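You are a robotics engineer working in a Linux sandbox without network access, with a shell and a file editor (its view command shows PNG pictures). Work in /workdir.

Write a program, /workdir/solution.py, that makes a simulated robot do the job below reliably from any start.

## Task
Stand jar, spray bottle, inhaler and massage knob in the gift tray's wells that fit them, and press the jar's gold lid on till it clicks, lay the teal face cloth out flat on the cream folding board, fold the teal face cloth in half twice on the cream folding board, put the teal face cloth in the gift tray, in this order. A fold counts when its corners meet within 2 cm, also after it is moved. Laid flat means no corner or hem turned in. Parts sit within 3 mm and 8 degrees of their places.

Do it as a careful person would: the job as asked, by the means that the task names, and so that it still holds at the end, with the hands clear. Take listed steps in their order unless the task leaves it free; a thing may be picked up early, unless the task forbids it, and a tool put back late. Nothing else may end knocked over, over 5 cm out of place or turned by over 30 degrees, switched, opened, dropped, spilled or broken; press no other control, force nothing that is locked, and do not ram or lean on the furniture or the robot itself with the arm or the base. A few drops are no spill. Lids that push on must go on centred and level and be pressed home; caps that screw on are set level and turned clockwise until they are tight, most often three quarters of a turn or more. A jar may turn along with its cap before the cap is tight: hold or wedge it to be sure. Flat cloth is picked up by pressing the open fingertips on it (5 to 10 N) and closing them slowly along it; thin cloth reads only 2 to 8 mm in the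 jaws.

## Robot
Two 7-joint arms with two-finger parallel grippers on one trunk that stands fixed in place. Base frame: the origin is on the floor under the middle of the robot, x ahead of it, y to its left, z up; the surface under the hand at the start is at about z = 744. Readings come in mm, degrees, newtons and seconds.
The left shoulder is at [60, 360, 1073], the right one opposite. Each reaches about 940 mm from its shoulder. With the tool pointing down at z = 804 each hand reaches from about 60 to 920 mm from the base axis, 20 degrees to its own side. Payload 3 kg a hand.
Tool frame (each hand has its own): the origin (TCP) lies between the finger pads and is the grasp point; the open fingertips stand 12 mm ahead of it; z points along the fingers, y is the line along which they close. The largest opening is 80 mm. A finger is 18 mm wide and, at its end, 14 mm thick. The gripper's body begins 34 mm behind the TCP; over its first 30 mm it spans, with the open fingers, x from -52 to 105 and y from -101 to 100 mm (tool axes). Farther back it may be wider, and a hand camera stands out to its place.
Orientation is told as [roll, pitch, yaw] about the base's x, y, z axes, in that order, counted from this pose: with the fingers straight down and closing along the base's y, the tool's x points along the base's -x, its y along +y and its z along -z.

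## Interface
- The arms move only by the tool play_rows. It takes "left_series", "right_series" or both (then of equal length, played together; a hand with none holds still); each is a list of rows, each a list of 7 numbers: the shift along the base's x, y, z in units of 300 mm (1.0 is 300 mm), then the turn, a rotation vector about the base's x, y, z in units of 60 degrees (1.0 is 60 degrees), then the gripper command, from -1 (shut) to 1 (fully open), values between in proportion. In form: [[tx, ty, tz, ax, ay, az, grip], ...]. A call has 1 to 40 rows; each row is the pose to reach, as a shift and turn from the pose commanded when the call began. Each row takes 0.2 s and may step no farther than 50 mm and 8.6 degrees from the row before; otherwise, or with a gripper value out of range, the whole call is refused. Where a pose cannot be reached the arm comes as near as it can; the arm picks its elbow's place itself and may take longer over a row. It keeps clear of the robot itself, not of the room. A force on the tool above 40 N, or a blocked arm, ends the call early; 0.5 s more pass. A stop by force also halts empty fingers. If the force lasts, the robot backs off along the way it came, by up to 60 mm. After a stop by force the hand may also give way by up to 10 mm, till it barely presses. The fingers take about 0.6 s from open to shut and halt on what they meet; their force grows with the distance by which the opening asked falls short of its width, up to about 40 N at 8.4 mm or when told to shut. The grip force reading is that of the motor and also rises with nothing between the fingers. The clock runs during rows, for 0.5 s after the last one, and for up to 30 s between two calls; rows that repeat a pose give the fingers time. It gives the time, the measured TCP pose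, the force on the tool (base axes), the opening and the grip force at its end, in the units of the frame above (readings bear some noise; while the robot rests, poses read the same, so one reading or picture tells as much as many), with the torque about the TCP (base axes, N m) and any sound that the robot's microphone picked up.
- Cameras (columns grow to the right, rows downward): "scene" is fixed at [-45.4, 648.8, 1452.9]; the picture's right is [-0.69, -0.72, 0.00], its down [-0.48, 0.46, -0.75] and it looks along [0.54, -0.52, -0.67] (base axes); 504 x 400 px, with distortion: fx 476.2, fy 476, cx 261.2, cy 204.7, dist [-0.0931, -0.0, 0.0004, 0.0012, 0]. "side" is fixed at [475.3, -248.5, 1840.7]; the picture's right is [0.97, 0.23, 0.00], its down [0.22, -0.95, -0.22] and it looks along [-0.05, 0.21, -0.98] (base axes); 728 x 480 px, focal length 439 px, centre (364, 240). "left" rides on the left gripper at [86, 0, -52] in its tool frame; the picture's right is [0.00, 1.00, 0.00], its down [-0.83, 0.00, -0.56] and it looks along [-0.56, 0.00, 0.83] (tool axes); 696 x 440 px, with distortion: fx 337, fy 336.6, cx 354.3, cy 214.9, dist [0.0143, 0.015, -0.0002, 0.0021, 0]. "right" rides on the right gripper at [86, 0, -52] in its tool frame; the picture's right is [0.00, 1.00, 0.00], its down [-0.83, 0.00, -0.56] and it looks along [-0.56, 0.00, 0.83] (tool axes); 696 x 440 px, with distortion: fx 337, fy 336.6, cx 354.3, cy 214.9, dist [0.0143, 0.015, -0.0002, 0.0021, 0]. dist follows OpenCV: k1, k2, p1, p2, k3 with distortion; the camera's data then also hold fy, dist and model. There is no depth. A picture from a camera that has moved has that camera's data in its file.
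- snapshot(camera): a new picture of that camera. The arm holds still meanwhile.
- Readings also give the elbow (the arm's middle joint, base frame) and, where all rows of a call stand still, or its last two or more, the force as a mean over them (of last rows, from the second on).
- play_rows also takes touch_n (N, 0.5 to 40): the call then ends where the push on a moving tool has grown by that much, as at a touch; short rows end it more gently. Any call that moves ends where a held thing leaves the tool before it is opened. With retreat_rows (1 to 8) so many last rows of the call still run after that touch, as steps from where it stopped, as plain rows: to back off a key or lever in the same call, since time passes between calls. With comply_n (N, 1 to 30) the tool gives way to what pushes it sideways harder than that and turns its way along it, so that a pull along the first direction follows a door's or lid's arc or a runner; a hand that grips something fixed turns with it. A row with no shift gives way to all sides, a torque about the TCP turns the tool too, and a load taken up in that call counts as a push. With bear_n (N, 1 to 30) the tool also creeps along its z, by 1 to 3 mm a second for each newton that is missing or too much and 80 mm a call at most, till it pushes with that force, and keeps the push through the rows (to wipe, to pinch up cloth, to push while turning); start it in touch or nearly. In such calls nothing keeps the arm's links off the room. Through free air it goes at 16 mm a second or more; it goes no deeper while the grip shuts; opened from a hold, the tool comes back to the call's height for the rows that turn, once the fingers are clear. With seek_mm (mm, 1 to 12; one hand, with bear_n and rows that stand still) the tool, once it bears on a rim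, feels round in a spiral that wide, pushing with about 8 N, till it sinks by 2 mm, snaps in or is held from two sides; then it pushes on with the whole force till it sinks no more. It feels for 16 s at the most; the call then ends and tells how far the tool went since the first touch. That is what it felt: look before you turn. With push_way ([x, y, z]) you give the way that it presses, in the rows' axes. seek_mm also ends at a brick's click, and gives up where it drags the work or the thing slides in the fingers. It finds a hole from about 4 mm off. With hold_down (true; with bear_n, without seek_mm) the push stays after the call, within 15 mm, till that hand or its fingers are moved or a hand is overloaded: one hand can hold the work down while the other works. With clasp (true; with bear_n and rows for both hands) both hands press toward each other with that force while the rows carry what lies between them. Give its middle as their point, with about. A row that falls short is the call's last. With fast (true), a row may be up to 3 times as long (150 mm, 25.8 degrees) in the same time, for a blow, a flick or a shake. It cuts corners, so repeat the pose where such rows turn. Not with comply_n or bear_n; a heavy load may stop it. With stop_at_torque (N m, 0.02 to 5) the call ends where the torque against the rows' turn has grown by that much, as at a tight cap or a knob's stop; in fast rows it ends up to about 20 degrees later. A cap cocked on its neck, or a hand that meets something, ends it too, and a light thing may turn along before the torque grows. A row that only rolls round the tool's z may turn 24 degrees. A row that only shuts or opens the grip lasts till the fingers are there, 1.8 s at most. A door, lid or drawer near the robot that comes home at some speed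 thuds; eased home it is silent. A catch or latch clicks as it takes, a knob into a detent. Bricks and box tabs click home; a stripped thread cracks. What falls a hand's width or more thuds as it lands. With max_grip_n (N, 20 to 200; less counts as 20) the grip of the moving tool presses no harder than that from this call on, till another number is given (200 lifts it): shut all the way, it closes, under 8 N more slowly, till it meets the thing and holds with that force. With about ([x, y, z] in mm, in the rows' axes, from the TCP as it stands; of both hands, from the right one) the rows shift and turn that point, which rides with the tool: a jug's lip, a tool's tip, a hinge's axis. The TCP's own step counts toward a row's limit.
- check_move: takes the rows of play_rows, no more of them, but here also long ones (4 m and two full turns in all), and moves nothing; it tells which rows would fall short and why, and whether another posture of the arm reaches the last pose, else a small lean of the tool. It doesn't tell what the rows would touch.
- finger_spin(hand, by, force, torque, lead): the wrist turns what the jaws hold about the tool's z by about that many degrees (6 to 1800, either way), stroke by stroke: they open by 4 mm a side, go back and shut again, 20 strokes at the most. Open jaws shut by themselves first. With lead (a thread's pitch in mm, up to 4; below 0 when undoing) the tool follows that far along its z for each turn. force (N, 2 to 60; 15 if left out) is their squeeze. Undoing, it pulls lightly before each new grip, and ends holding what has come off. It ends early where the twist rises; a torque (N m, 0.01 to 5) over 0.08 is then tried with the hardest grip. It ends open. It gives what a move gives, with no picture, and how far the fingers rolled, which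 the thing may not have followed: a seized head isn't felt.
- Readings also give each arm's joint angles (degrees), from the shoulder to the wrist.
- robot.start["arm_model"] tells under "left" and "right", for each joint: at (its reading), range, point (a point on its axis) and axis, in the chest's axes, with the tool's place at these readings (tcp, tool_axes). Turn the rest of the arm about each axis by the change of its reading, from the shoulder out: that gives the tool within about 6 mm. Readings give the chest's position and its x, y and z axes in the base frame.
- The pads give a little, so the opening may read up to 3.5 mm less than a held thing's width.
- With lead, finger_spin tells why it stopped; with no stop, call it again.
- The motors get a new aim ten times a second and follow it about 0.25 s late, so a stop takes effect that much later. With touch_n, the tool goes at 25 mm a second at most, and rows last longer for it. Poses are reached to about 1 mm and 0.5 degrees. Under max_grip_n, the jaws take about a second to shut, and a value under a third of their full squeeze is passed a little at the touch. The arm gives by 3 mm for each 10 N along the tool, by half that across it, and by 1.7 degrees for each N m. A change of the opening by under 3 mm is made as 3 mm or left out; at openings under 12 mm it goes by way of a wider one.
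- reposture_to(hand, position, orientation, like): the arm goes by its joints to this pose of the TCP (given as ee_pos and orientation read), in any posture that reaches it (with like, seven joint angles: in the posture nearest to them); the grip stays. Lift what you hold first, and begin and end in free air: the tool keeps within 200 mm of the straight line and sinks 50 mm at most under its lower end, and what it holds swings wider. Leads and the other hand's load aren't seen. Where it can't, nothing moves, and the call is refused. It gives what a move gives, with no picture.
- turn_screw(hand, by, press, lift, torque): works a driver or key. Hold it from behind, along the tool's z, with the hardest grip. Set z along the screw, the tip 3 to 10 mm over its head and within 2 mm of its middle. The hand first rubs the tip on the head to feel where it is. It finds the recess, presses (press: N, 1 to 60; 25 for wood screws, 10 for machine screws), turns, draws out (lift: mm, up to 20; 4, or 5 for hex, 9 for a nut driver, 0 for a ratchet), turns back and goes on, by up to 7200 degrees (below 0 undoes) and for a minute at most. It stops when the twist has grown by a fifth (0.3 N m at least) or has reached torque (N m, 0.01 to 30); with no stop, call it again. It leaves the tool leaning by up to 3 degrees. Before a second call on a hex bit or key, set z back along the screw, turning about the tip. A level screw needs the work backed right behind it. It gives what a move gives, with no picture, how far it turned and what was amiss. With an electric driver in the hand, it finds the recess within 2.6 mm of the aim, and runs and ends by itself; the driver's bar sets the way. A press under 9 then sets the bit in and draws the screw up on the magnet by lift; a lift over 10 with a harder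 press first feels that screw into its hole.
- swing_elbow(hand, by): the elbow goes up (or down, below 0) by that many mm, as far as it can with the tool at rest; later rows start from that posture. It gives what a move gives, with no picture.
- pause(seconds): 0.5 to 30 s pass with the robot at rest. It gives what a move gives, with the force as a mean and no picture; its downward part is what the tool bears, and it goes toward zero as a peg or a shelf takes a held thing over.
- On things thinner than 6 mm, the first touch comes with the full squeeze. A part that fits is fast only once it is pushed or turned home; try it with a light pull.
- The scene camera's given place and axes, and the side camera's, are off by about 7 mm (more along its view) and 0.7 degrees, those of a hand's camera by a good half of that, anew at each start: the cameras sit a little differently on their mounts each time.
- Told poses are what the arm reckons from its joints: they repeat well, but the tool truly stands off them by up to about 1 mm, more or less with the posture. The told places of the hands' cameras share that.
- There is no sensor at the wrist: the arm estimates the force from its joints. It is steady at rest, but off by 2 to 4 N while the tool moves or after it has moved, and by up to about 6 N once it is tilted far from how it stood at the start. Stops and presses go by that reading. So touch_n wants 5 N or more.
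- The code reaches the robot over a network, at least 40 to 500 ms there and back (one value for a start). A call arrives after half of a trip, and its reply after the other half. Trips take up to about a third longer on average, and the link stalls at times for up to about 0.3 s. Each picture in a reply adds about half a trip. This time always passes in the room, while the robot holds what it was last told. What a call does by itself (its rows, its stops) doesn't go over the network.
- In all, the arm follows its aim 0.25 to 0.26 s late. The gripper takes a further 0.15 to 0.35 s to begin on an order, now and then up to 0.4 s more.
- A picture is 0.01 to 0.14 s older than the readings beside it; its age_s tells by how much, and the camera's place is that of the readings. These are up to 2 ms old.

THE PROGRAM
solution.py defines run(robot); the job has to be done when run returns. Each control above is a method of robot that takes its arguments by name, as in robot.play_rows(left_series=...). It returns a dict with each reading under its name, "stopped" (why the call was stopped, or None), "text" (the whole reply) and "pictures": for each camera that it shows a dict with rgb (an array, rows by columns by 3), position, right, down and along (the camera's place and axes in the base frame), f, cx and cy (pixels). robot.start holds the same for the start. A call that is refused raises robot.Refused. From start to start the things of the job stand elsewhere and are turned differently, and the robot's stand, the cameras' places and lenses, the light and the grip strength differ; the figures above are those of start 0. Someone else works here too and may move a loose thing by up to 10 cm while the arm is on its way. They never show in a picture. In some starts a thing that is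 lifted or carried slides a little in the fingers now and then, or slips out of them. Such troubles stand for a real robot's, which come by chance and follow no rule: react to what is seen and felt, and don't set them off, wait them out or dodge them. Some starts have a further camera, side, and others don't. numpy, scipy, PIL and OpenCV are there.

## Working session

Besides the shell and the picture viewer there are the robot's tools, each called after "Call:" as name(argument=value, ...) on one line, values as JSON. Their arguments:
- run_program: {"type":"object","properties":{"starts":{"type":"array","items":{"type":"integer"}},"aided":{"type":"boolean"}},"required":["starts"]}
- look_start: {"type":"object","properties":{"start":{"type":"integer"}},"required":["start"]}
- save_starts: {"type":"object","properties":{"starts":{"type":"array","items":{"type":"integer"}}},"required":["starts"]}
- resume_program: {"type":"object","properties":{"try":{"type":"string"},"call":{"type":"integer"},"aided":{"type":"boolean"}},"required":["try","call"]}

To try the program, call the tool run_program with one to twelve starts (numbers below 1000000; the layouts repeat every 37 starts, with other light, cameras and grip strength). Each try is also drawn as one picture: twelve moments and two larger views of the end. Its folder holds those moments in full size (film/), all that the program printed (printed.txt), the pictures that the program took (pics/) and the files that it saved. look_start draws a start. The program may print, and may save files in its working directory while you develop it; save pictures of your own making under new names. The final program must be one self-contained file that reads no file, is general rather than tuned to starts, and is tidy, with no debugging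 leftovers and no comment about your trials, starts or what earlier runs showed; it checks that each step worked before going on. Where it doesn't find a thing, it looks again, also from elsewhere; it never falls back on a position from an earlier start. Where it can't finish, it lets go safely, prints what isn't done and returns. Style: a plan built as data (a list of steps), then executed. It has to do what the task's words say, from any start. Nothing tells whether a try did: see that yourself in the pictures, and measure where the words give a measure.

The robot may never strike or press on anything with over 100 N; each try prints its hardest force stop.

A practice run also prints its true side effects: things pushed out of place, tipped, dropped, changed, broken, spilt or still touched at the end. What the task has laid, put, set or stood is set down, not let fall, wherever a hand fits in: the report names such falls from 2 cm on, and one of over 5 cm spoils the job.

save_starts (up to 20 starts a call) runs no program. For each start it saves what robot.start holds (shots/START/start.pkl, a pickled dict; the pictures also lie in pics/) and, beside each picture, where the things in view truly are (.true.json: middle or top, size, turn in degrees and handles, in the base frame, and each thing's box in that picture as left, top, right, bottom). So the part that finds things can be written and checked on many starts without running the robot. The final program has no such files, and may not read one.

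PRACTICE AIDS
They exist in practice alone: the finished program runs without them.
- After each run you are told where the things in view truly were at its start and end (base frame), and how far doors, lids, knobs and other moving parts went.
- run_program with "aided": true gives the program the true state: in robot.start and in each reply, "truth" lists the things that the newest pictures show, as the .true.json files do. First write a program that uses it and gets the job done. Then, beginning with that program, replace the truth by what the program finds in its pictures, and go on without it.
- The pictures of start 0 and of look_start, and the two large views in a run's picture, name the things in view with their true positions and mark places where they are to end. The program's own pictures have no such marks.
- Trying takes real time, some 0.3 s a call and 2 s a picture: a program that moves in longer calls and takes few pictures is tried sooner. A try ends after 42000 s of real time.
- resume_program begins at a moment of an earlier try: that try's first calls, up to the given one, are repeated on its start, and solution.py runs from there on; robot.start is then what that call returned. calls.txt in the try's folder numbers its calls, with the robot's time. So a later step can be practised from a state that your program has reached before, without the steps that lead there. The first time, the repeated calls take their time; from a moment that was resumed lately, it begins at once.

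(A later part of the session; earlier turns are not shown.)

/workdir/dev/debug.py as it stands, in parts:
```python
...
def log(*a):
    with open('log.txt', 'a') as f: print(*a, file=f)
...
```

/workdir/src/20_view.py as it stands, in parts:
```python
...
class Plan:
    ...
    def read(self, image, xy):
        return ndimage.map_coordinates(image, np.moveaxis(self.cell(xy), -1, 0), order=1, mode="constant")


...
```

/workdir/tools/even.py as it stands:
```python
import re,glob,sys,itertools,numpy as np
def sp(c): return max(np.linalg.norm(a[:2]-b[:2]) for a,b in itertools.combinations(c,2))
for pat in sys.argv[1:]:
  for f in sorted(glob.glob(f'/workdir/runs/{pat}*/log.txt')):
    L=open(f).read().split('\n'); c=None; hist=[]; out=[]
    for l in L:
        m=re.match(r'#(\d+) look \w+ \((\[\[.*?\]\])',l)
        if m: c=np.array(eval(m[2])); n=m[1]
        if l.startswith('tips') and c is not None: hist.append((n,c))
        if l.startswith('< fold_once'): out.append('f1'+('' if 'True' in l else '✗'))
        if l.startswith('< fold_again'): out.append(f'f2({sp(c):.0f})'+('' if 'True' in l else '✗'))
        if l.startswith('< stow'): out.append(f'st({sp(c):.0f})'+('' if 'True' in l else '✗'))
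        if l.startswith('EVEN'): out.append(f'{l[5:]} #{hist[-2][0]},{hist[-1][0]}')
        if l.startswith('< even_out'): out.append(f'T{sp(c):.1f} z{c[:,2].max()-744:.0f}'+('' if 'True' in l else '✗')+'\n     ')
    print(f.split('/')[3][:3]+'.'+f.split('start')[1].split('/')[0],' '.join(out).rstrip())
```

Call:
run_program(starts=[134,135,136,137,138,139,140,141,142,143,144,145], aided=true)

```text
start 134: the program ran to its end; ended at 538 s after 254 calls; force stops 0; side effects: none; picture: runs/048_start134/film.png
truly, at the start (base frame, mm): brown gift tray middle [567.0, -191.0, 755.0], turned -86.0 degrees; green balm jar middle [595.0, 465.0, 759.0], turned -39.0 degrees; sealed spray bottle middle [687.0, 536.0, 779.0], turned 38.0 degrees; white inhaler stick middle [472.0, 392.0, 773.0], turned -174.0 degrees; wooden massage knob middle [604.0, 567.0, 769.0], turned -126.0 degrees; gold lid middle [565.0, 373.0, 748.0], turned 41.0 degrees; teal face cloth middle [389.0, 466.0, 766.0], its own corners [[475.0, 499.0, 743.0], [393.0, 408.0, 743.0], [362.0, 364.0, 753.0], [436.0, 559.0, 743.0]], 24% lying open; cream folding board top [522.0, 125.0, 744.0], turned -90.0 degrees; gift tray top [534.0, -193.0, 744.0], turned -86.0 degrees
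truly, at the end (base frame, mm): brown gift tray middle [566.0, -190.0, 755.0], turned -86.0 degrees; green balm jar middle [660.0, -114.0, 763.0], turned -74.0 degrees; sealed spray bottle middle [663.0, -166.0, 783.0], turned -22.0 degrees; white inhaler stick middle [665.0, -211.0, 777.0], turned 47.0 degrees; wooden massage knob middle [668.0, -256.0, 773.0], turned 75.0 degrees; gold lid middle [660.0, -114.0, 782.0], turned -6.0 degrees; teal face cloth middle [532.0, -164.0, 756.0], its own corners [[596.0, -91.0, 752.0], [596.0, -91.0, 758.0], [602.0, -97.0, 772.0], [604.0, -91.0, 747.0]], 25% lying open; cream folding board top [522.0, 125.0, 744.0], turned -90.0 degrees; gift tray top [534.0, -193.0, 744.0], turned -86.0 degrees; purple roll-on box middle [379.0, -503.0, 781.0], turned 0.0 degrees; blue spray box middle [375.0, -435.0, 781.0], turned 0.0 degrees; yellow balm box middle [375.0, -571.0, 781.0], turned 0.0 degrees; red inhaler box middle [379.0, -639.0, 781.0], turned 0.0 degrees; open bottle of rub middle [235.0, 736.0, 771.0], turned 51.0 degrees; carton leaflet middle [644.0, -585.0, 873.0], turned -90.0 degrees; small blue tray middle [175.0, 765.0, 747.0], turned -90.0 degrees

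start 135: the program ran to its end; ended at 474 s after 231 calls; force stops 0; side effects: none; picture: runs/048_start135/film.png
truly, at the start (base frame, mm): brown gift tray middle [613.0, -89.0, 755.0], turned -89.0 degrees; green balm jar middle [727.0, 522.0, 759.0], turned -98.0 degrees; sealed spray bottle middle [642.0, 671.0, 779.0], turned 166.0 degrees; white inhaler stick middle [726.0, 672.0, 773.0], turned 91.0 degrees; wooden massage knob middle [599.0, 484.0, 769.0], turned -91.0 degrees; gold lid middle [727.0, 438.0, 748.0], turned -180.0 degrees; teal face cloth middle [494.0, 584.0, 762.0], its own corners [[596.0, 607.0, 743.0], [507.0, 533.0, 743.0], [511.0, 466.0, 743.0], [534.0, 690.0, 743.0]], 28% lying open; cream folding board top [622.0, 225.0, 744.0], turned -90.0 degrees; gift tray top [581.0, -89.0, 744.0], turned -89.0 degrees; open bottle of rub middle [215.0, 836.0, 771.0], turned -43.0 degrees; open bottle of rub middle [275.0, 836.0, 771.0], turned 4.0 degrees; open bottle of rub middle [215.0, 894.0, 771.0], turned 98.0 degrees; open bottle of rub middle [275.0, 894.0, 771.0], turned 145.0 degrees; open bottle of rub middle [335.0, 836.0, 771.0], turned 51.0 degrees; small blue tray middle [275.0, 865.0, 747.0], turned -90.0 degrees; open bottle of rub middle [335.0, 894.0, 771.0], turned -168.0 degrees
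truly, at the end (base frame, mm): brown gift tray middle [613.0, -88.0, 755.0], turned -89.0 degrees; green balm jar middle [709.0, -18.0, 763.0], turned -119.0 degrees; sealed spray bottle middle [710.0, -71.0, 783.0], turned 76.0 degrees; white inhaler stick middle [711.0, -115.0, 777.0], turned -2.0 degrees; wooden massage knob middle [712.0, -159.0, 773.0], turned -170.0 degrees; gold lid middle [709.0, -18.0, 782.0], turned 22.0 degrees; teal face cloth middle [577.0, -59.0, 757.0], its own corners [[651.0, 9.0, 757.0], [646.0, 10.0, 749.0], [652.0, 6.0, 766.0], [642.0, 10.0, 761.0]], 24% lying open; cream folding board top [622.0, 225.0, 744.0], turned -90.0 degrees; gift tray top [580.0, -88.0, 744.0], turned -89.0 degrees; yellow balm box middle [475.0, -471.0, 781.0], turned 0.0 degrees; red inhaler box middle [479.0, -539.0, 781.0], turned 0.0 degrees; purple roll-on box middle [479.0, -403.0, 781.0], turned 0.0 degrees; blue spray box middle [475.0, -335.0, 781.0], turned 0.0 degrees; small brown order carton left bottom flap middle [423.0, -690.0, 748.0], turned to 0.0 degrees (shut 90.0, open 0.0); open bottle of rub middle [335.0, 836.0, 771.0], turned 51.0 degrees; small brown order carton front bottom flap middle [419.0, -715.0, 742.0], turned to 0.0 degrees (shut 90.0, open 0.0)
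truly, parts that move: small brown order carton left bottom flap turns from 90 (shut) to 0 (open) degrees: 0 at the start, 0 to 0 on the way, 0 at the end; small brown order carton front bottom flap turns from 90 (shut) to 0 (open) degrees: 0 at the start, 0 to 0 on the way, 0 at the end; small brown order carton left wall turns from 90 (shut) to 0 (open) degrees: 2 at the start, 2 to 2 on the way, 2 at the end

start 136: the program ran to its end; ended at 657 s after 294 calls; force stops 2, the hardest at 40 N; side effects: none; picture: runs/048_start136/film.png
truly, at the start (base frame, mm): brown gift tray middle [524.0, -317.0, 755.0], turned 89.0 degrees; green balm jar middle [634.0, 446.0, 759.0], turned 61.0 degrees; sealed spray bottle middle [579.0, 338.0, 779.0], turned 42.0 degrees; white inhaler stick middle [491.0, 289.0, 773.0], turned -38.0 degrees; wooden massage knob middle [680.0, 265.0, 769.0], turned -131.0 degrees; gold lid middle [587.0, 261.0, 748.0], turned -136.0 degrees; teal face cloth middle [398.0, 396.0, 762.0], its own corners [[504.0, 412.0, 743.0], [418.0, 335.0, 743.0], [401.0, 285.0, 743.0], [437.0, 517.0, 747.0]], 27% lying open; cream folding board top [522.0, 25.0, 744.0], turned -90.0 degrees; gift tray top [557.0, -317.0, 744.0], turned 89.0 degrees
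truly, at the end (base frame, mm): brown gift tray middle [525.0, -317.0, 755.0], turned 89.0 degrees; green balm jar middle [426.0, -384.0, 763.0], turned -7.0 degrees; sealed spray bottle middle [427.0, -333.0, 783.0], turned -15.0 degrees; white inhaler stick middle [428.0, -286.0, 777.0], turned -98.0 degrees; wooden massage knob middle [428.0, -242.0, 773.0], turned 170.0 degrees; gold lid middle [426.0, -384.0, 782.0], turned -166.0 degrees; teal face cloth middle [559.0, -291.0, 756.0], its own corners [[627.0, -221.0, 758.0], [632.0, -221.0, 753.0], [637.0, -226.0, 749.0], [626.0, -225.0, 766.0]], 26% lying open; cream folding board top [522.0, 25.0, 744.0], turned -90.0 degrees; gift tray top [557.0, -317.0, 744.0], turned 89.0 degrees; blue spray box middle [375.0, -535.0, 781.0], turned 0.0 degrees; purple roll-on box middle [379.0, -603.0, 781.0], turned 0.0 degrees; open bottle of rub middle [235.0, 636.0, 771.0], turned 51.0 degrees; open bottle of rub middle [235.0, 694.0, 771.0], turned -168.0 degrees; yellow balm box middle [375.0, -671.0, 781.0], turned 0.0 degrees; open bottle of rub middle [175.0, 636.0, 771.0], turned 4.0 degrees; open bottle of rub middle [175.0, 694.0, 771.0], turned 145.0 degrees

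start 137: the program ran to its end; ended at 1700 s after 685 calls; force stops 0; side effects: none; picture: runs/048_start137/film.png
truly, at the start (base frame, mm): brown gift tray middle [666.0, -44.0, 755.0], turned -89.0 degrees; green balm jar middle [558.0, 494.0, 759.0], turned -125.0 degrees; sealed spray bottle middle [643.0, 501.0, 779.0], turned -17.0 degrees; white inhaler stick middle [807.0, 584.0, 773.0], turned 27.0 degrees; wooden massage knob middle [741.0, 671.0, 769.0], turned -114.0 degrees; gold lid middle [772.0, 527.0, 748.0], turned -174.0 degrees; teal face cloth middle [568.0, 651.0, 764.0], its own corners [[659.0, 671.0, 746.0], [552.0, 589.0, 743.0], [548.0, 520.0, 743.0], [621.0, 747.0, 743.0]], 24% lying open; cream folding board top [672.0, 275.0, 744.0], turned -90.0 degrees; gift tray top [634.0, -44.0, 744.0], turned -89.0 degrees
truly, at the end (base frame, mm): brown gift tray middle [667.0, -44.0, 755.0], turned -89.0 degrees; green balm jar middle [764.0, 28.0, 763.0], turned 166.0 degrees; sealed spray bottle middle [765.0, -26.0, 783.0], turned -75.0 degrees; white inhaler stick middle [765.0, -70.0, 777.0], turned -3.0 degrees; wooden massage knob middle [766.0, -113.0, 773.0], turned 156.0 degrees; gold lid middle [764.0, 28.0, 782.0], turned 74.0 degrees; teal face cloth middle [649.0, 255.0, 747.0], its own corners [[502.0, 406.0, 747.0], [796.0, 399.0, 759.0], [797.0, 107.0, 753.0], [502.0, 107.0, 750.0]], 100% lying open; cream folding board top [672.0, 275.0, 744.0], turned -90.0 degrees; gift tray top [634.0, -44.0, 744.0], turned -89.0 degrees; red inhaler box middle [529.0, -489.0, 781.0], turned 0.0 degrees; yellow balm box middle [525.0, -421.0, 781.0], turned 0.0 degrees; purple roll-on box middle [529.0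, -353.0, 781.0], turned 0.0 degrees; small brown order carton left bottom flap middle [473.0, -640.0, 748.0], turned to 0.0 degrees (shut 90.0, open 0.0); blue spray box middle [525.0, -285.0, 781.0], turned 0.0 degrees; small brown order carton front bottom flap middle [469.0, -665.0, 742.0], turned to 0.0 degrees (shut 90.0, open 0.0)
truly, parts that move: small brown order carton left bottom flap turns from 90 (shut) to 0 (open) degrees: 0 at the start, 0 to 0 on the way, 0 at the end; small brown order carton left wall turns from 90 (shut) to 0 (open) degrees: 2 at the start, 2 to 2 on the way, 2 at the end; small brown order carton front bottom flap turns from 90 (shut) to 0 (open) degrees: 0 at the start, 0 to 0 on the way, 0 at the end
^^^^^^^^^^^^^^^^^^^^^^^^^^^^^^^^^^^^^^^^^^^^^^
  File "solution.py", line 2327, in call
    if r.get('clock', 0) > _last.get('limit', 1700): raise KeyboardInterrupt('time limit')
                                                     ^^^^^^^^^^^^^^^^^^^^^^^^^^^^^^^^^^^^^
KeyboardInterrupt: time limit

start 138: the program ran to its end; ended at 1010 s after 413 calls; force stops 3, the hardest at 40 N; side effects: none; picture: runs/048_start138/film.png
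truly, at the start (base frame, mm): brown gift tray middle [594.0, -11.0, 755.0], turned -83.0 degrees; green balm jar middle [604.0, 687.0, 759.0], turned -154.0 degrees; sealed spray bottle middle [717.0, 694.0, 779.0], turned 151.0 degrees; white inhaler stick middle [514.0, 553.0, 773.0], turned 110.0 degrees; wooden massage knob middle [662.0, 762.0, 769.0], turned 77.0 degrees; gold lid middle [708.0, 621.0, 748.0], turned 155.0 degrees; teal face cloth middle [444.0, 647.0, 763.0], its own corners [[536.0, 664.0, 743.0], [420.0, 588.0, 743.0], [415.0, 521.0, 743.0], [512.0, 718.0, 743.0]], 27% lying open; cream folding board top [572.0, 325.0, 744.0], turned -90.0 degrees; gift tray top [562.0, -15.0, 744.0], turned -83.0 degrees; blue spray box middle [425.0, -235.0, 781.0], turned 0.0 degrees; purple roll-on box middle [429.0, -303.0, 781.0], turned 0.0 degrees
truly, at the end (base frame, mm): brown gift tray middle [594.0, -11.0, 755.0], turned -83.0 degrees; green balm jar middle [684.0, 70.0, 763.0], turned 176.0 degrees; sealed spray bottle middle [689.0, 18.0, 783.0], turned 81.0 degrees; white inhaler stick middle [695.0, -27.0, 777.0], turned 51.0 degrees; wooden massage knob middle [700.0, -70.0, 773.0], turned -3.0 degrees; gold lid middle [684.0, 70.0, 782.0], turned 65.0 degrees; teal face cloth middle [559.0, 15.0, 758.0], its own corners [[623.0, 90.0, 755.0], [626.0, 91.0, 747.0], [617.0, 85.0, 766.0], [620.0, 90.0, 761.0]], 24% lying open; cream folding board top [572.0, 325.0, 744.0], turned -90.0 degrees; gift tray top [562.0, -15.0, 744.0], turned -83.0 degrees; red inhaler box middle [429.0, -439.0, 781.0], turned 0.0 degrees; yellow balm box middle [425.0, -371.0, 781.0], turned 0.0 degrees; small brown order carton left bottom flap middle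 [373.0, -590.0, 748.0], turned to 0.0 degrees (shut 90.0, open 0.0); purple roll-on box middle [429.0, -303.0, 781.0], turned 0.0 degrees; small brown order carton front bottom flap middle [369.0, -615.0, 742.0], turned to 0.0 degrees (shut 90.0, open 0.0); small brown order carton left wall middle [460.0, -590.0, 748.0], turned to 2.0 degrees (shut 90.0, open 0.0); small brown order carton middle [460.0, -615.0, 742.0], turned -90.0 degrees
truly, parts that move: small brown order carton left top flap turns from 90 (shut) to 0 (open) degrees: 0 at the start, 0 to 0 on the way, 0 at the end; small brown order carton front top flap turns from 90 (shut) to 0 (open) degrees: 0 at the start, 0 to 0 on the way, 0 at the end; small brown order carton left bottom flap turns from 90 (shut) to 0 (open) degrees: 0 at the start, 0 to 0 on the way, 0 at the end; small brown order carton front bottom flap turns from 90 (shut) to 0 (open) degrees: 0 at the start, 0 to 0 on the way, 0 at the end; small brown order carton left wall turns from 90 (shut) to 0 (open) degrees: 2 at the start, 2 to 2 on the way, 2 at the end

start 139: the program ran to its end; ended at 1701 s after 700 calls; force stops 0; side effects: gift cloth is still touched; picture: runs/048_start139/film.png
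truly, at the start (base frame, mm): brown gift tray middle [589.0, -294.0, 755.0], turned -85.0 degrees; green balm jar middle [757.0, 291.0, 759.0], turned -122.0 degrees; sealed spray bottle middle [829.0, 210.0, 779.0], turned 165.0 degrees; white inhaler stick middle [824.0, 282.0, 773.0], turned 121.0 degrees; wooden massage knob middle [603.0, 308.0, 769.0], turned -111.0 degrees; gold lid middle [680.0, 294.0, 748.0], turned -100.0 degrees; teal face cloth middle [460.0, 391.0, 758.0], its own corners [[562.0, 432.0, 743.0], [500.0, 326.0, 743.0], [450.0, 259.0, 745.0], [444.0, 460.0, 773.0]], 34% lying open; cream folding board top [622.0, 25.0, 744.0], turned -90.0 degrees; gift tray top [557.0, -297.0, 744.0], turned -85.0 degrees
truly, at the end (base frame, mm): brown gift tray middle [590.0, -294.0, 755.0], turned -85.0 degrees; green balm jar middle [681.0, -216.0, 763.0], turned -165.0 degrees; sealed spray bottle middle [687.0, -270.0, 783.0], turned 96.0 degrees; white inhaler stick middle [689.0, -314.0, 777.0], turned 42.0 degrees; wooden massage knob middle [693.0, -358.0, 773.0], turned 132.0 degrees; gold lid middle [681.0, -216.0, 782.0], turned -140.0 degrees; teal face cloth middle [613.0, 156.0, 757.0], its own corners [[579.0, 302.0, 743.0], [570.0, 77.0, 747.0], [518.0, -8.0, 751.0], [607.0, 272.0, 743.0]], 32% lying open; cream folding board top [622.0, 25.0, 744.0], turned -90.0 degrees; gift tray top [557.0, -297.0, 744.0], turned -85.0 degrees; blue spray box middle [475.0, -535.0, 781.0], turned 0.0 degrees; purple roll-on box middle [479.0, -603.0, 781.0], turned 0.0 degrees; yellow balm box middle [475.0, -671.0, 781.0], turned 0.0 degrees; red inhaler box middle [479.0, -739.0, 781.0], turned 0.0 degrees
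^^^^^^^^^^^^^^^^^^^^^^^^^^^^^^^^^^^^^^^^^^^^^^
  File "solution.py", line 2327, in call
    if r.get('clock', 0) > _last.get('limit', 1700): raise KeyboardInterrupt('time limit')
                                                     ^^^^^^^^^^^^^^^^^^^^^^^^^^^^^^^^^^^^^
KeyboardInterrupt: time limit

start 140: the program ran to its end; ended at 1701 s after 601 calls; force stops 0; side effects: none; picture: runs/048_start140/film.png
truly, at the start (base frame, mm): brown gift tray middle [633.0, -262.0, 755.0], turned 84.0 degrees; green balm jar middle [756.0, 478.0, 759.0], turned -73.0 degrees; sealed spray bottle middle [690.0, 498.0, 779.0], turned -164.0 degrees; white inhaler stick middle [761.0, 565.0, 773.0], turned 40.0 degrees; wooden massage knob middle [556.0, 331.0, 769.0], turned 26.0 degrees; gold lid middle [645.0, 411.0, 748.0], turned 73.0 degrees; teal face cloth middle [481.0, 380.0, 763.0], its own corners [[573.0, 428.0, 743.0], [551.0, 347.0, 743.0], [445.0, 246.0, 755.0], [506.0, 463.0, 761.0]], 30% lying open; cream folding board top [572.0, 75.0, 744.0], turned -90.0 degrees; gift tray top [665.0, -265.0, 744.0], turned 84.0 degrees
truly, at the end (base frame, mm): brown gift tray middle [619.0, -218.0, 755.0], turned 88.0 degrees; green balm jar middle [518.0, -283.0, 763.0], turned -159.0 degrees; sealed spray bottle middle [520.0, -231.0, 783.0], turned 131.0 degrees; white inhaler stick middle [522.0, -186.0, 777.0], turned -37.0 degrees; wooden massage knob middle [646.0, -23.0, 764.0], turned -32.0 degrees; gold lid middle [518.0, -284.0, 783.0], turned 47.0 degrees; teal face cloth middle [648.0, 86.0, 753.0], its own corners [[691.0, 241.0, 748.0], [735.0, -53.0, 747.0], [735.0, -46.0, 758.0], [694.0, 248.0, 759.0]], 50%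 lying open; cream folding board top [572.0, 75.0, 744.0], turned -90.0 degrees; gift tray top [651.0, -220.0, 744.0], turned 88.0 degrees; open bottle of rub middle [225.0, 686.0, 771.0], turned 4.0 degrees; open bottle of rub middle [165.0, 686.0, 771.0], turned -43.0 degrees; small blue tray middle [225.0, 715.0, 747.0], turned -90.0 degrees
Could not lay the face cloth out flat on the board: the face cloth did not come to lie flat
^^^^^^^^^^^^^^^^^^^^^^^^^^^^^^^^^^^^^^^^^^^^^^
  File "solution.py", line 2327, in call
    if r.get('clock', 0) > _last.get('limit', 1700): raise KeyboardInterrupt('time limit')
                                                     ^^^^^^^^^^^^^^^^^^^^^^^^^^^^^^^^^^^^^
KeyboardInterrupt: time limit

start 141: the program ran to its end; ended at 575 s after 294 calls; force stops 0; side effects: none; picture: runs/048_start141/film.png
truly, at the start (base frame, mm): brown gift tray middle [605.0, -296.0, 755.0], turned -96.0 degrees; green balm jar middle [747.0, 298.0, 759.0], turned 87.0 degrees; sealed spray bottle middle [616.0, 332.0, 779.0], turned -135.0 degrees; white inhaler stick middle [587.0, 497.0, 773.0], turned -74.0 degrees; wooden massage knob middle [515.0, 246.0, 769.0], turned 175.0 degrees; gold lid middle [667.0, 424.0, 748.0], turned -52.0 degrees; teal face cloth middle [469.0, 386.0, 762.0], its own corners [[569.0, 413.0, 743.0], [480.0, 323.0, 743.0], [481.0, 267.0, 749.0], [515.0, 474.0, 750.0]], 25% lying open; cream folding board top [622.0, 25.0, 744.0], turned -90.0 degrees; gift tray top [573.0, -293.0, 744.0], turned -96.0 degrees; open bottle of rub middle [335.0, 636.0, 771.0], turned 51.0 degrees
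truly, at the end (base frame, mm): brown gift tray middle [606.0, -295.0, 755.0], turned -96.0 degrees; green balm jar middle [710.0, -234.0, 763.0], turned 27.0 degrees; sealed spray bottle middle [705.0, -288.0, 783.0], turned -156.0 degrees; white inhaler stick middle [700.0, -333.0, 777.0], turned -104.0 degrees; wooden massage knob middle [696.0, -376.0, 773.0], turned 55.0 degrees; gold lid middle [710.0, -234.0, 782.0], turned -94.0 degrees; teal face cloth middle [576.0, -261.0, 758.0], its own corners [[655.0, -205.0, 756.0], [648.0, -201.0, 762.0], [654.0, -212.0, 775.0], [660.0, -203.0, 747.0]], 24% lying open; cream folding board top [622.0, 25.0, 744.0], turned -90.0 degrees; gift tray top [574.0, -292.0, 744.0], turned -96.0 degrees; open bottle of rub middle [335.0, 636.0, 771.0], turned 51.0 degrees; blue spray box middle [475.0, -535.0, 781.0], turned 0.0 degrees; purple roll-on box middle [479.0, -603.0, 781.0], turned 0.0 degrees; small blue tray middle [275.0, 665.0, 747.0], turned -90.0 degrees; yellow balm box middle [475.0, -671.0, 781.0], turned 0.0 degrees; red inhaler box middle [479.0, -739.0, 781.0], turned 0.0 degrees

start 142: the program ran to its end; ended at 853 s after 381 calls; force stops 0; side effects: none; picture: runs/048_start142/film.png
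truly, at the start (base frame, mm): brown gift tray middle [649.0, -299.0, 755.0], turned -88.0 degrees; green balm jar middle [731.0, 460.0, 759.0], turned -26.0 degrees; sealed spray bottle middle [800.0, 449.0, 779.0], turned -94.0 degrees; white inhaler stick middle [674.0, 450.0, 773.0], turned 128.0 degrees; wooden massage knob middle [684.0, 325.0, 769.0], turned -99.0 degrees; gold lid middle [579.0, 260.0, 748.0], turned 125.0 degrees; teal face cloth middle [506.0, 392.0, 767.0], its own corners [[593.0, 430.0, 746.0], [521.0, 339.0, 743.0], [466.0, 291.0, 751.0], [524.0, 501.0, 743.0]], 23% lying open; cream folding board top [622.0, 25.0, 744.0], turned -90.0 degrees; gift tray top [617.0, -300.0, 744.0], turned -88.0 degrees; open bottle of rub middle [335.0, 636.0, 771.0], turned 51.0 degrees
truly, at the end (base frame, mm): brown gift tray middle [649.0, -298.0, 755.0], turned -88.0 degrees; green balm jar middle [745.0, -224.0, 763.0], turned -117.0 degrees; sealed spray bottle middle [747.0, -276.0, 783.0], turned -154.0 degrees; white inhaler stick middle [748.0, -321.0, 777.0], turned -13.0 degrees; wooden massage knob middle [751.0, -365.0, 773.0], turned 141.0 degrees; gold lid middle [745.0, -224.0, 782.0], turned 6.0 degrees; teal face cloth middle [615.0, -269.0, 757.0], its own corners [[687.0, -199.0, 762.0], [686.0, -200.0, 772.0], [685.0, -199.0, 749.0], [678.0, -199.0, 753.0]], 25% lying open; cream folding board top [622.0, 25.0, 744.0], turned -90.0 degrees; gift tray top [617.0, -299.0, 744.0], turned -88.0 degrees; open bottle of rub middle [335.0, 636.0, 771.0], turned 51.0 degrees; open bottle of rub middle [275.0, 636.0, 771.0], turned 4.0 degrees; blue spray box middle [475.0, -535.0, 781.0], turned 0.0 degrees; open bottle of rub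 middle [335.0, 694.0, 771.0], turned -168.0 degrees; open bottle of rub middle [215.0, 636.0, 771.0], turned -43.0 degrees; open bottle of rub middle [275.0, 694.0, 771.0], turned 145.0 degrees; purple roll-on box middle [479.0, -603.0, 781.0], turned 0.0 degrees

start 143: the program ran to its end; ended at 574 s after 251 calls; force stops 0; side effects: none; picture: runs/048_start143/film.png
truly, at the start (base frame, mm): brown gift tray middle [655.0, -311.0, 755.0], turned 87.0 degrees; green balm jar middle [756.0, 415.0, 759.0], turned -137.0 degrees; sealed spray bottle middle [736.0, 504.0, 779.0], turned 177.0 degrees; white inhaler stick middle [635.0, 251.0, 773.0], turned -14.0 degrees; wooden massage knob middle [613.0, 300.0, 769.0], turned -20.0 degrees; gold lid middle [752.0, 317.0, 748.0], turned 46.0 degrees; teal face cloth middle [498.0, 408.0, 763.0], its own corners [[593.0, 407.0, 748.0], [487.0, 343.0, 743.0], [461.0, 284.0, 747.0], [571.0, 518.0, 749.0]], 25% lying open; cream folding board top [622.0, 25.0, 744.0], turned -90.0 degrees; gift tray top [687.0, -312.0, 744.0], turned 87.0 degrees; open bottle of rub middle [335.0, 636.0, 771.0], turned 51.0 degrees; open bottle of rub middle [275.0, 636.0, 771.0], turned 4.0 degrees; open bottle of rub middle [335.0, 694.0, 771.0], turned -168.0 degrees
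truly, at the end (base frame, mm): brown gift tray middle [654.0, -311.0, 755.0], turned 87.0 degrees; green balm jar middle [553.0, -377.0, 763.0], turned 164.0 degrees; sealed spray bottle middle [555.0, -322.0, 783.0], turned 107.0 degrees; white inhaler stick middle [557.0, -277.0, 777.0], turned -43.0 degrees; wooden massage knob middle [560.0, -234.0, 773.0], turned -60.0 degrees; gold lid middle [553.0, -377.0, 782.0], turned -83.0 degrees; teal face cloth middle [686.0, -288.0, 757.0], its own corners [[769.0, -225.0, 747.0], [756.0, -222.0, 766.0], [755.0, -218.0, 761.0], [763.0, -221.0, 754.0]], 26% lying open; cream folding board top [622.0, 25.0, 744.0], turned -90.0 degrees; gift tray top [687.0, -312.0, 744.0], turned 87.0 degrees; open bottle of rub middle [335.0, 636.0, 771.0], turned 51.0 degrees; open bottle of rub middle [275.0, 636.0, 771.0], turned 4.0 degrees; blue spray box middle [475.0, -535.0, 781.0], turned 0.0 degrees; open bottle of rub middle [335.0, 694.0, 771.0], turned -168.0 degrees; open bottle of rub middle [215.0, 636.0, 771.0], turned -43.0 degrees; open bottle of rub middle [275.0, 694.0, 771.0], turned 145.0 degrees; purple roll-on box middle [479.0, -603.0, 781.0], turned 0.0 degrees

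start 144: the program ran to its end; ended at 603 s after 285 calls; force stops 0; side effects: none; picture: runs/048_start144/film.png
truly, at the start (base frame, mm): brown gift tray middle [656.0, -114.0, 755.0], turned -91.0 degrees; green balm jar middle [797.0, 471.0, 759.0], turned -166.0 degrees; sealed spray bottle middle [645.0, 467.0, 779.0], turned -35.0 degrees; white inhaler stick middle [749.0, 532.0, 773.0], turned -7.0 degrees; wooden massage knob middle [773.0, 609.0, 769.0], turned -158.0 degrees; gold lid middle [609.0, 540.0, 748.0], turned 27.0 degrees; teal face cloth middle [490.0, 619.0, 761.0], its own corners [[603.0, 615.0, 754.0], [512.0, 551.0, 743.0], [432.0, 503.0, 748.0], [475.0, 755.0, 746.0]], 32% lying open; cream folding board top [622.0, 225.0, 744.0], turned -90.0 degrees; gift tray top [623.0, -113.0, 744.0], turned -91.0 degrees; blue spray box middle [475.0, -335.0, 781.0], turned 0.0 degrees
truly, at the end (base frame, mm): brown gift tray middle [655.0, -113.0, 755.0], turned -91.0 degrees; green balm jar middle [755.0, -46.0, 763.0], turned -166.0 degrees; sealed spray bottle middle [753.0, -97.0, 783.0], turned -94.0 degrees; white inhaler stick middle [752.0, -143.0, 777.0], turned -47.0 degrees; wooden massage knob middle [752.0, -186.0, 773.0], turned 52.0 degrees; gold lid middle [755.0, -46.0, 782.0], turned -123.0 degrees; teal face cloth middle [627.0, -85.0, 756.0], its own corners [[699.0, -17.0, 753.0], [692.0, -17.0, 759.0], [701.0, -24.0, 771.0], [706.0, -17.0, 747.0]], 26% lying open; cream folding board top [622.0, 225.0, 744.0], turned -90.0 degrees; gift tray top [623.0, -113.0, 744.0], turned -91.0 degrees; yellow balm box middle [475.0, -471.0, 781.0], turned 0.0 degrees; red inhaler box middle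 [479.0, -539.0, 781.0], turned 0.0 degrees; purple roll-on box middle [479.0, -403.0, 781.0], turned 0.0 degrees; blue spray box middle [475.0, -335.0, 781.0], turned 0.0 degrees; small brown order carton left bottom flap middle [423.0, -690.0, 748.0], turned to 0.0 degrees (shut 90.0, open 0.0); small brown order carton front bottom flap middle [419.0, -715.0, 742.0], turned to 0.0 degrees (shut 90.0, open 0.0); small brown order carton left wall middle [510.0, -690.0, 748.0], turned to 2.0 degrees (shut 90.0, open 0.0)
truly, parts that move: small brown order carton left bottom flap turns from 90 (shut) to 0 (open) degrees: 0 at the start, 0 to 0 on the way, 0 at the end; small brown order carton front bottom flap turns from 90 (shut) to 0 (open) degrees: 0 at the start, 0 to 0 on the way, 0 at the end; small brown order carton left wall turns from 90 (shut) to 0 (open) degrees: 2 at the start, 2 to 2 on the way, 2 at the end

start 145: the program ran to its end; ended at 607 s after 299 calls; force stops 0; side effects: none; picture: runs/048_start145/film.png
truly, at the start (base frame, mm): brown gift tray middle [679.0, -288.0, 755.0], turned -80.0 degrees; green balm jar middle [798.0, 273.0, 759.0], turned 66.0 degrees; sealed spray bottle middle [508.0, 244.0, 779.0], turned -80.0 degrees; white inhaler stick middle [648.0, 383.0, 773.0], turned -24.0 degrees; wooden massage knob middle [683.0, 264.0, 769.0], turned -69.0 degrees; gold lid middle [795.0, 462.0, 748.0], turned -80.0 degrees; teal face cloth middle [527.0, 419.0, 764.0], its own corners [[619.0, 439.0, 743.0], [530.0, 325.0, 743.0], [540.0, 290.0, 743.0], [565.0, 516.0, 743.0]], 27% lying open; cream folding board top [622.0, 25.0, 744.0], turned -90.0 degrees; gift tray top [647.0, -293.0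, 744.0], turned -80.0 degrees; open bottle of rub middle [335.0, 636.0, 771.0], turned 51.0 degrees
truly, at the end (base frame, mm): brown gift tray middle [679.0, -287.0, 755.0], turned -80.0 degrees; green balm jar middle [764.0, -201.0, 763.0], turned 56.0 degrees; sealed spray bottle middle [771.0, -253.0, 783.0], turned -159.0 degrees; white inhaler stick middle [780.0, -298.0, 777.0], turned -80.0 degrees; wooden massage knob middle [788.0, -341.0, 773.0], turned -172.0 degrees; gold lid middle [764.0, -201.0, 782.0], turned 171.0 degrees; teal face cloth middle [641.0, -267.0, 757.0], its own corners [[707.0, -189.0, 747.0], [698.0, -190.0, 767.0], [697.0, -186.0, 762.0], [703.0, -186.0, 752.0]], 25% lying open; cream folding board top [622.0, 25.0, 744.0], turned -90.0 degrees; gift tray top [647.0, -293.0, 744.0], turned -80.0 degrees; open bottle of rub middle [335.0, 636.0, 771.0], turned 51.0 degrees; open bottle of rub middle [275.0, 636.0, 771.0], turned 4.0 degrees; blue spray box middle [475.0, -535.0, 781.0], turned 0.0 degrees; open bottle of rub middle [335.0, 694.0, 771.0], turned -168.0 degrees; open bottle of rub middle [215.0, 636.0, 771.0], turned -43.0 degrees; purple roll-on box middle [479.0, -603.0, 781.0], turned 0.0 degrees; small blue tray middle [275.0, 665.0, 747.0], turned -90.0 degrees
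```

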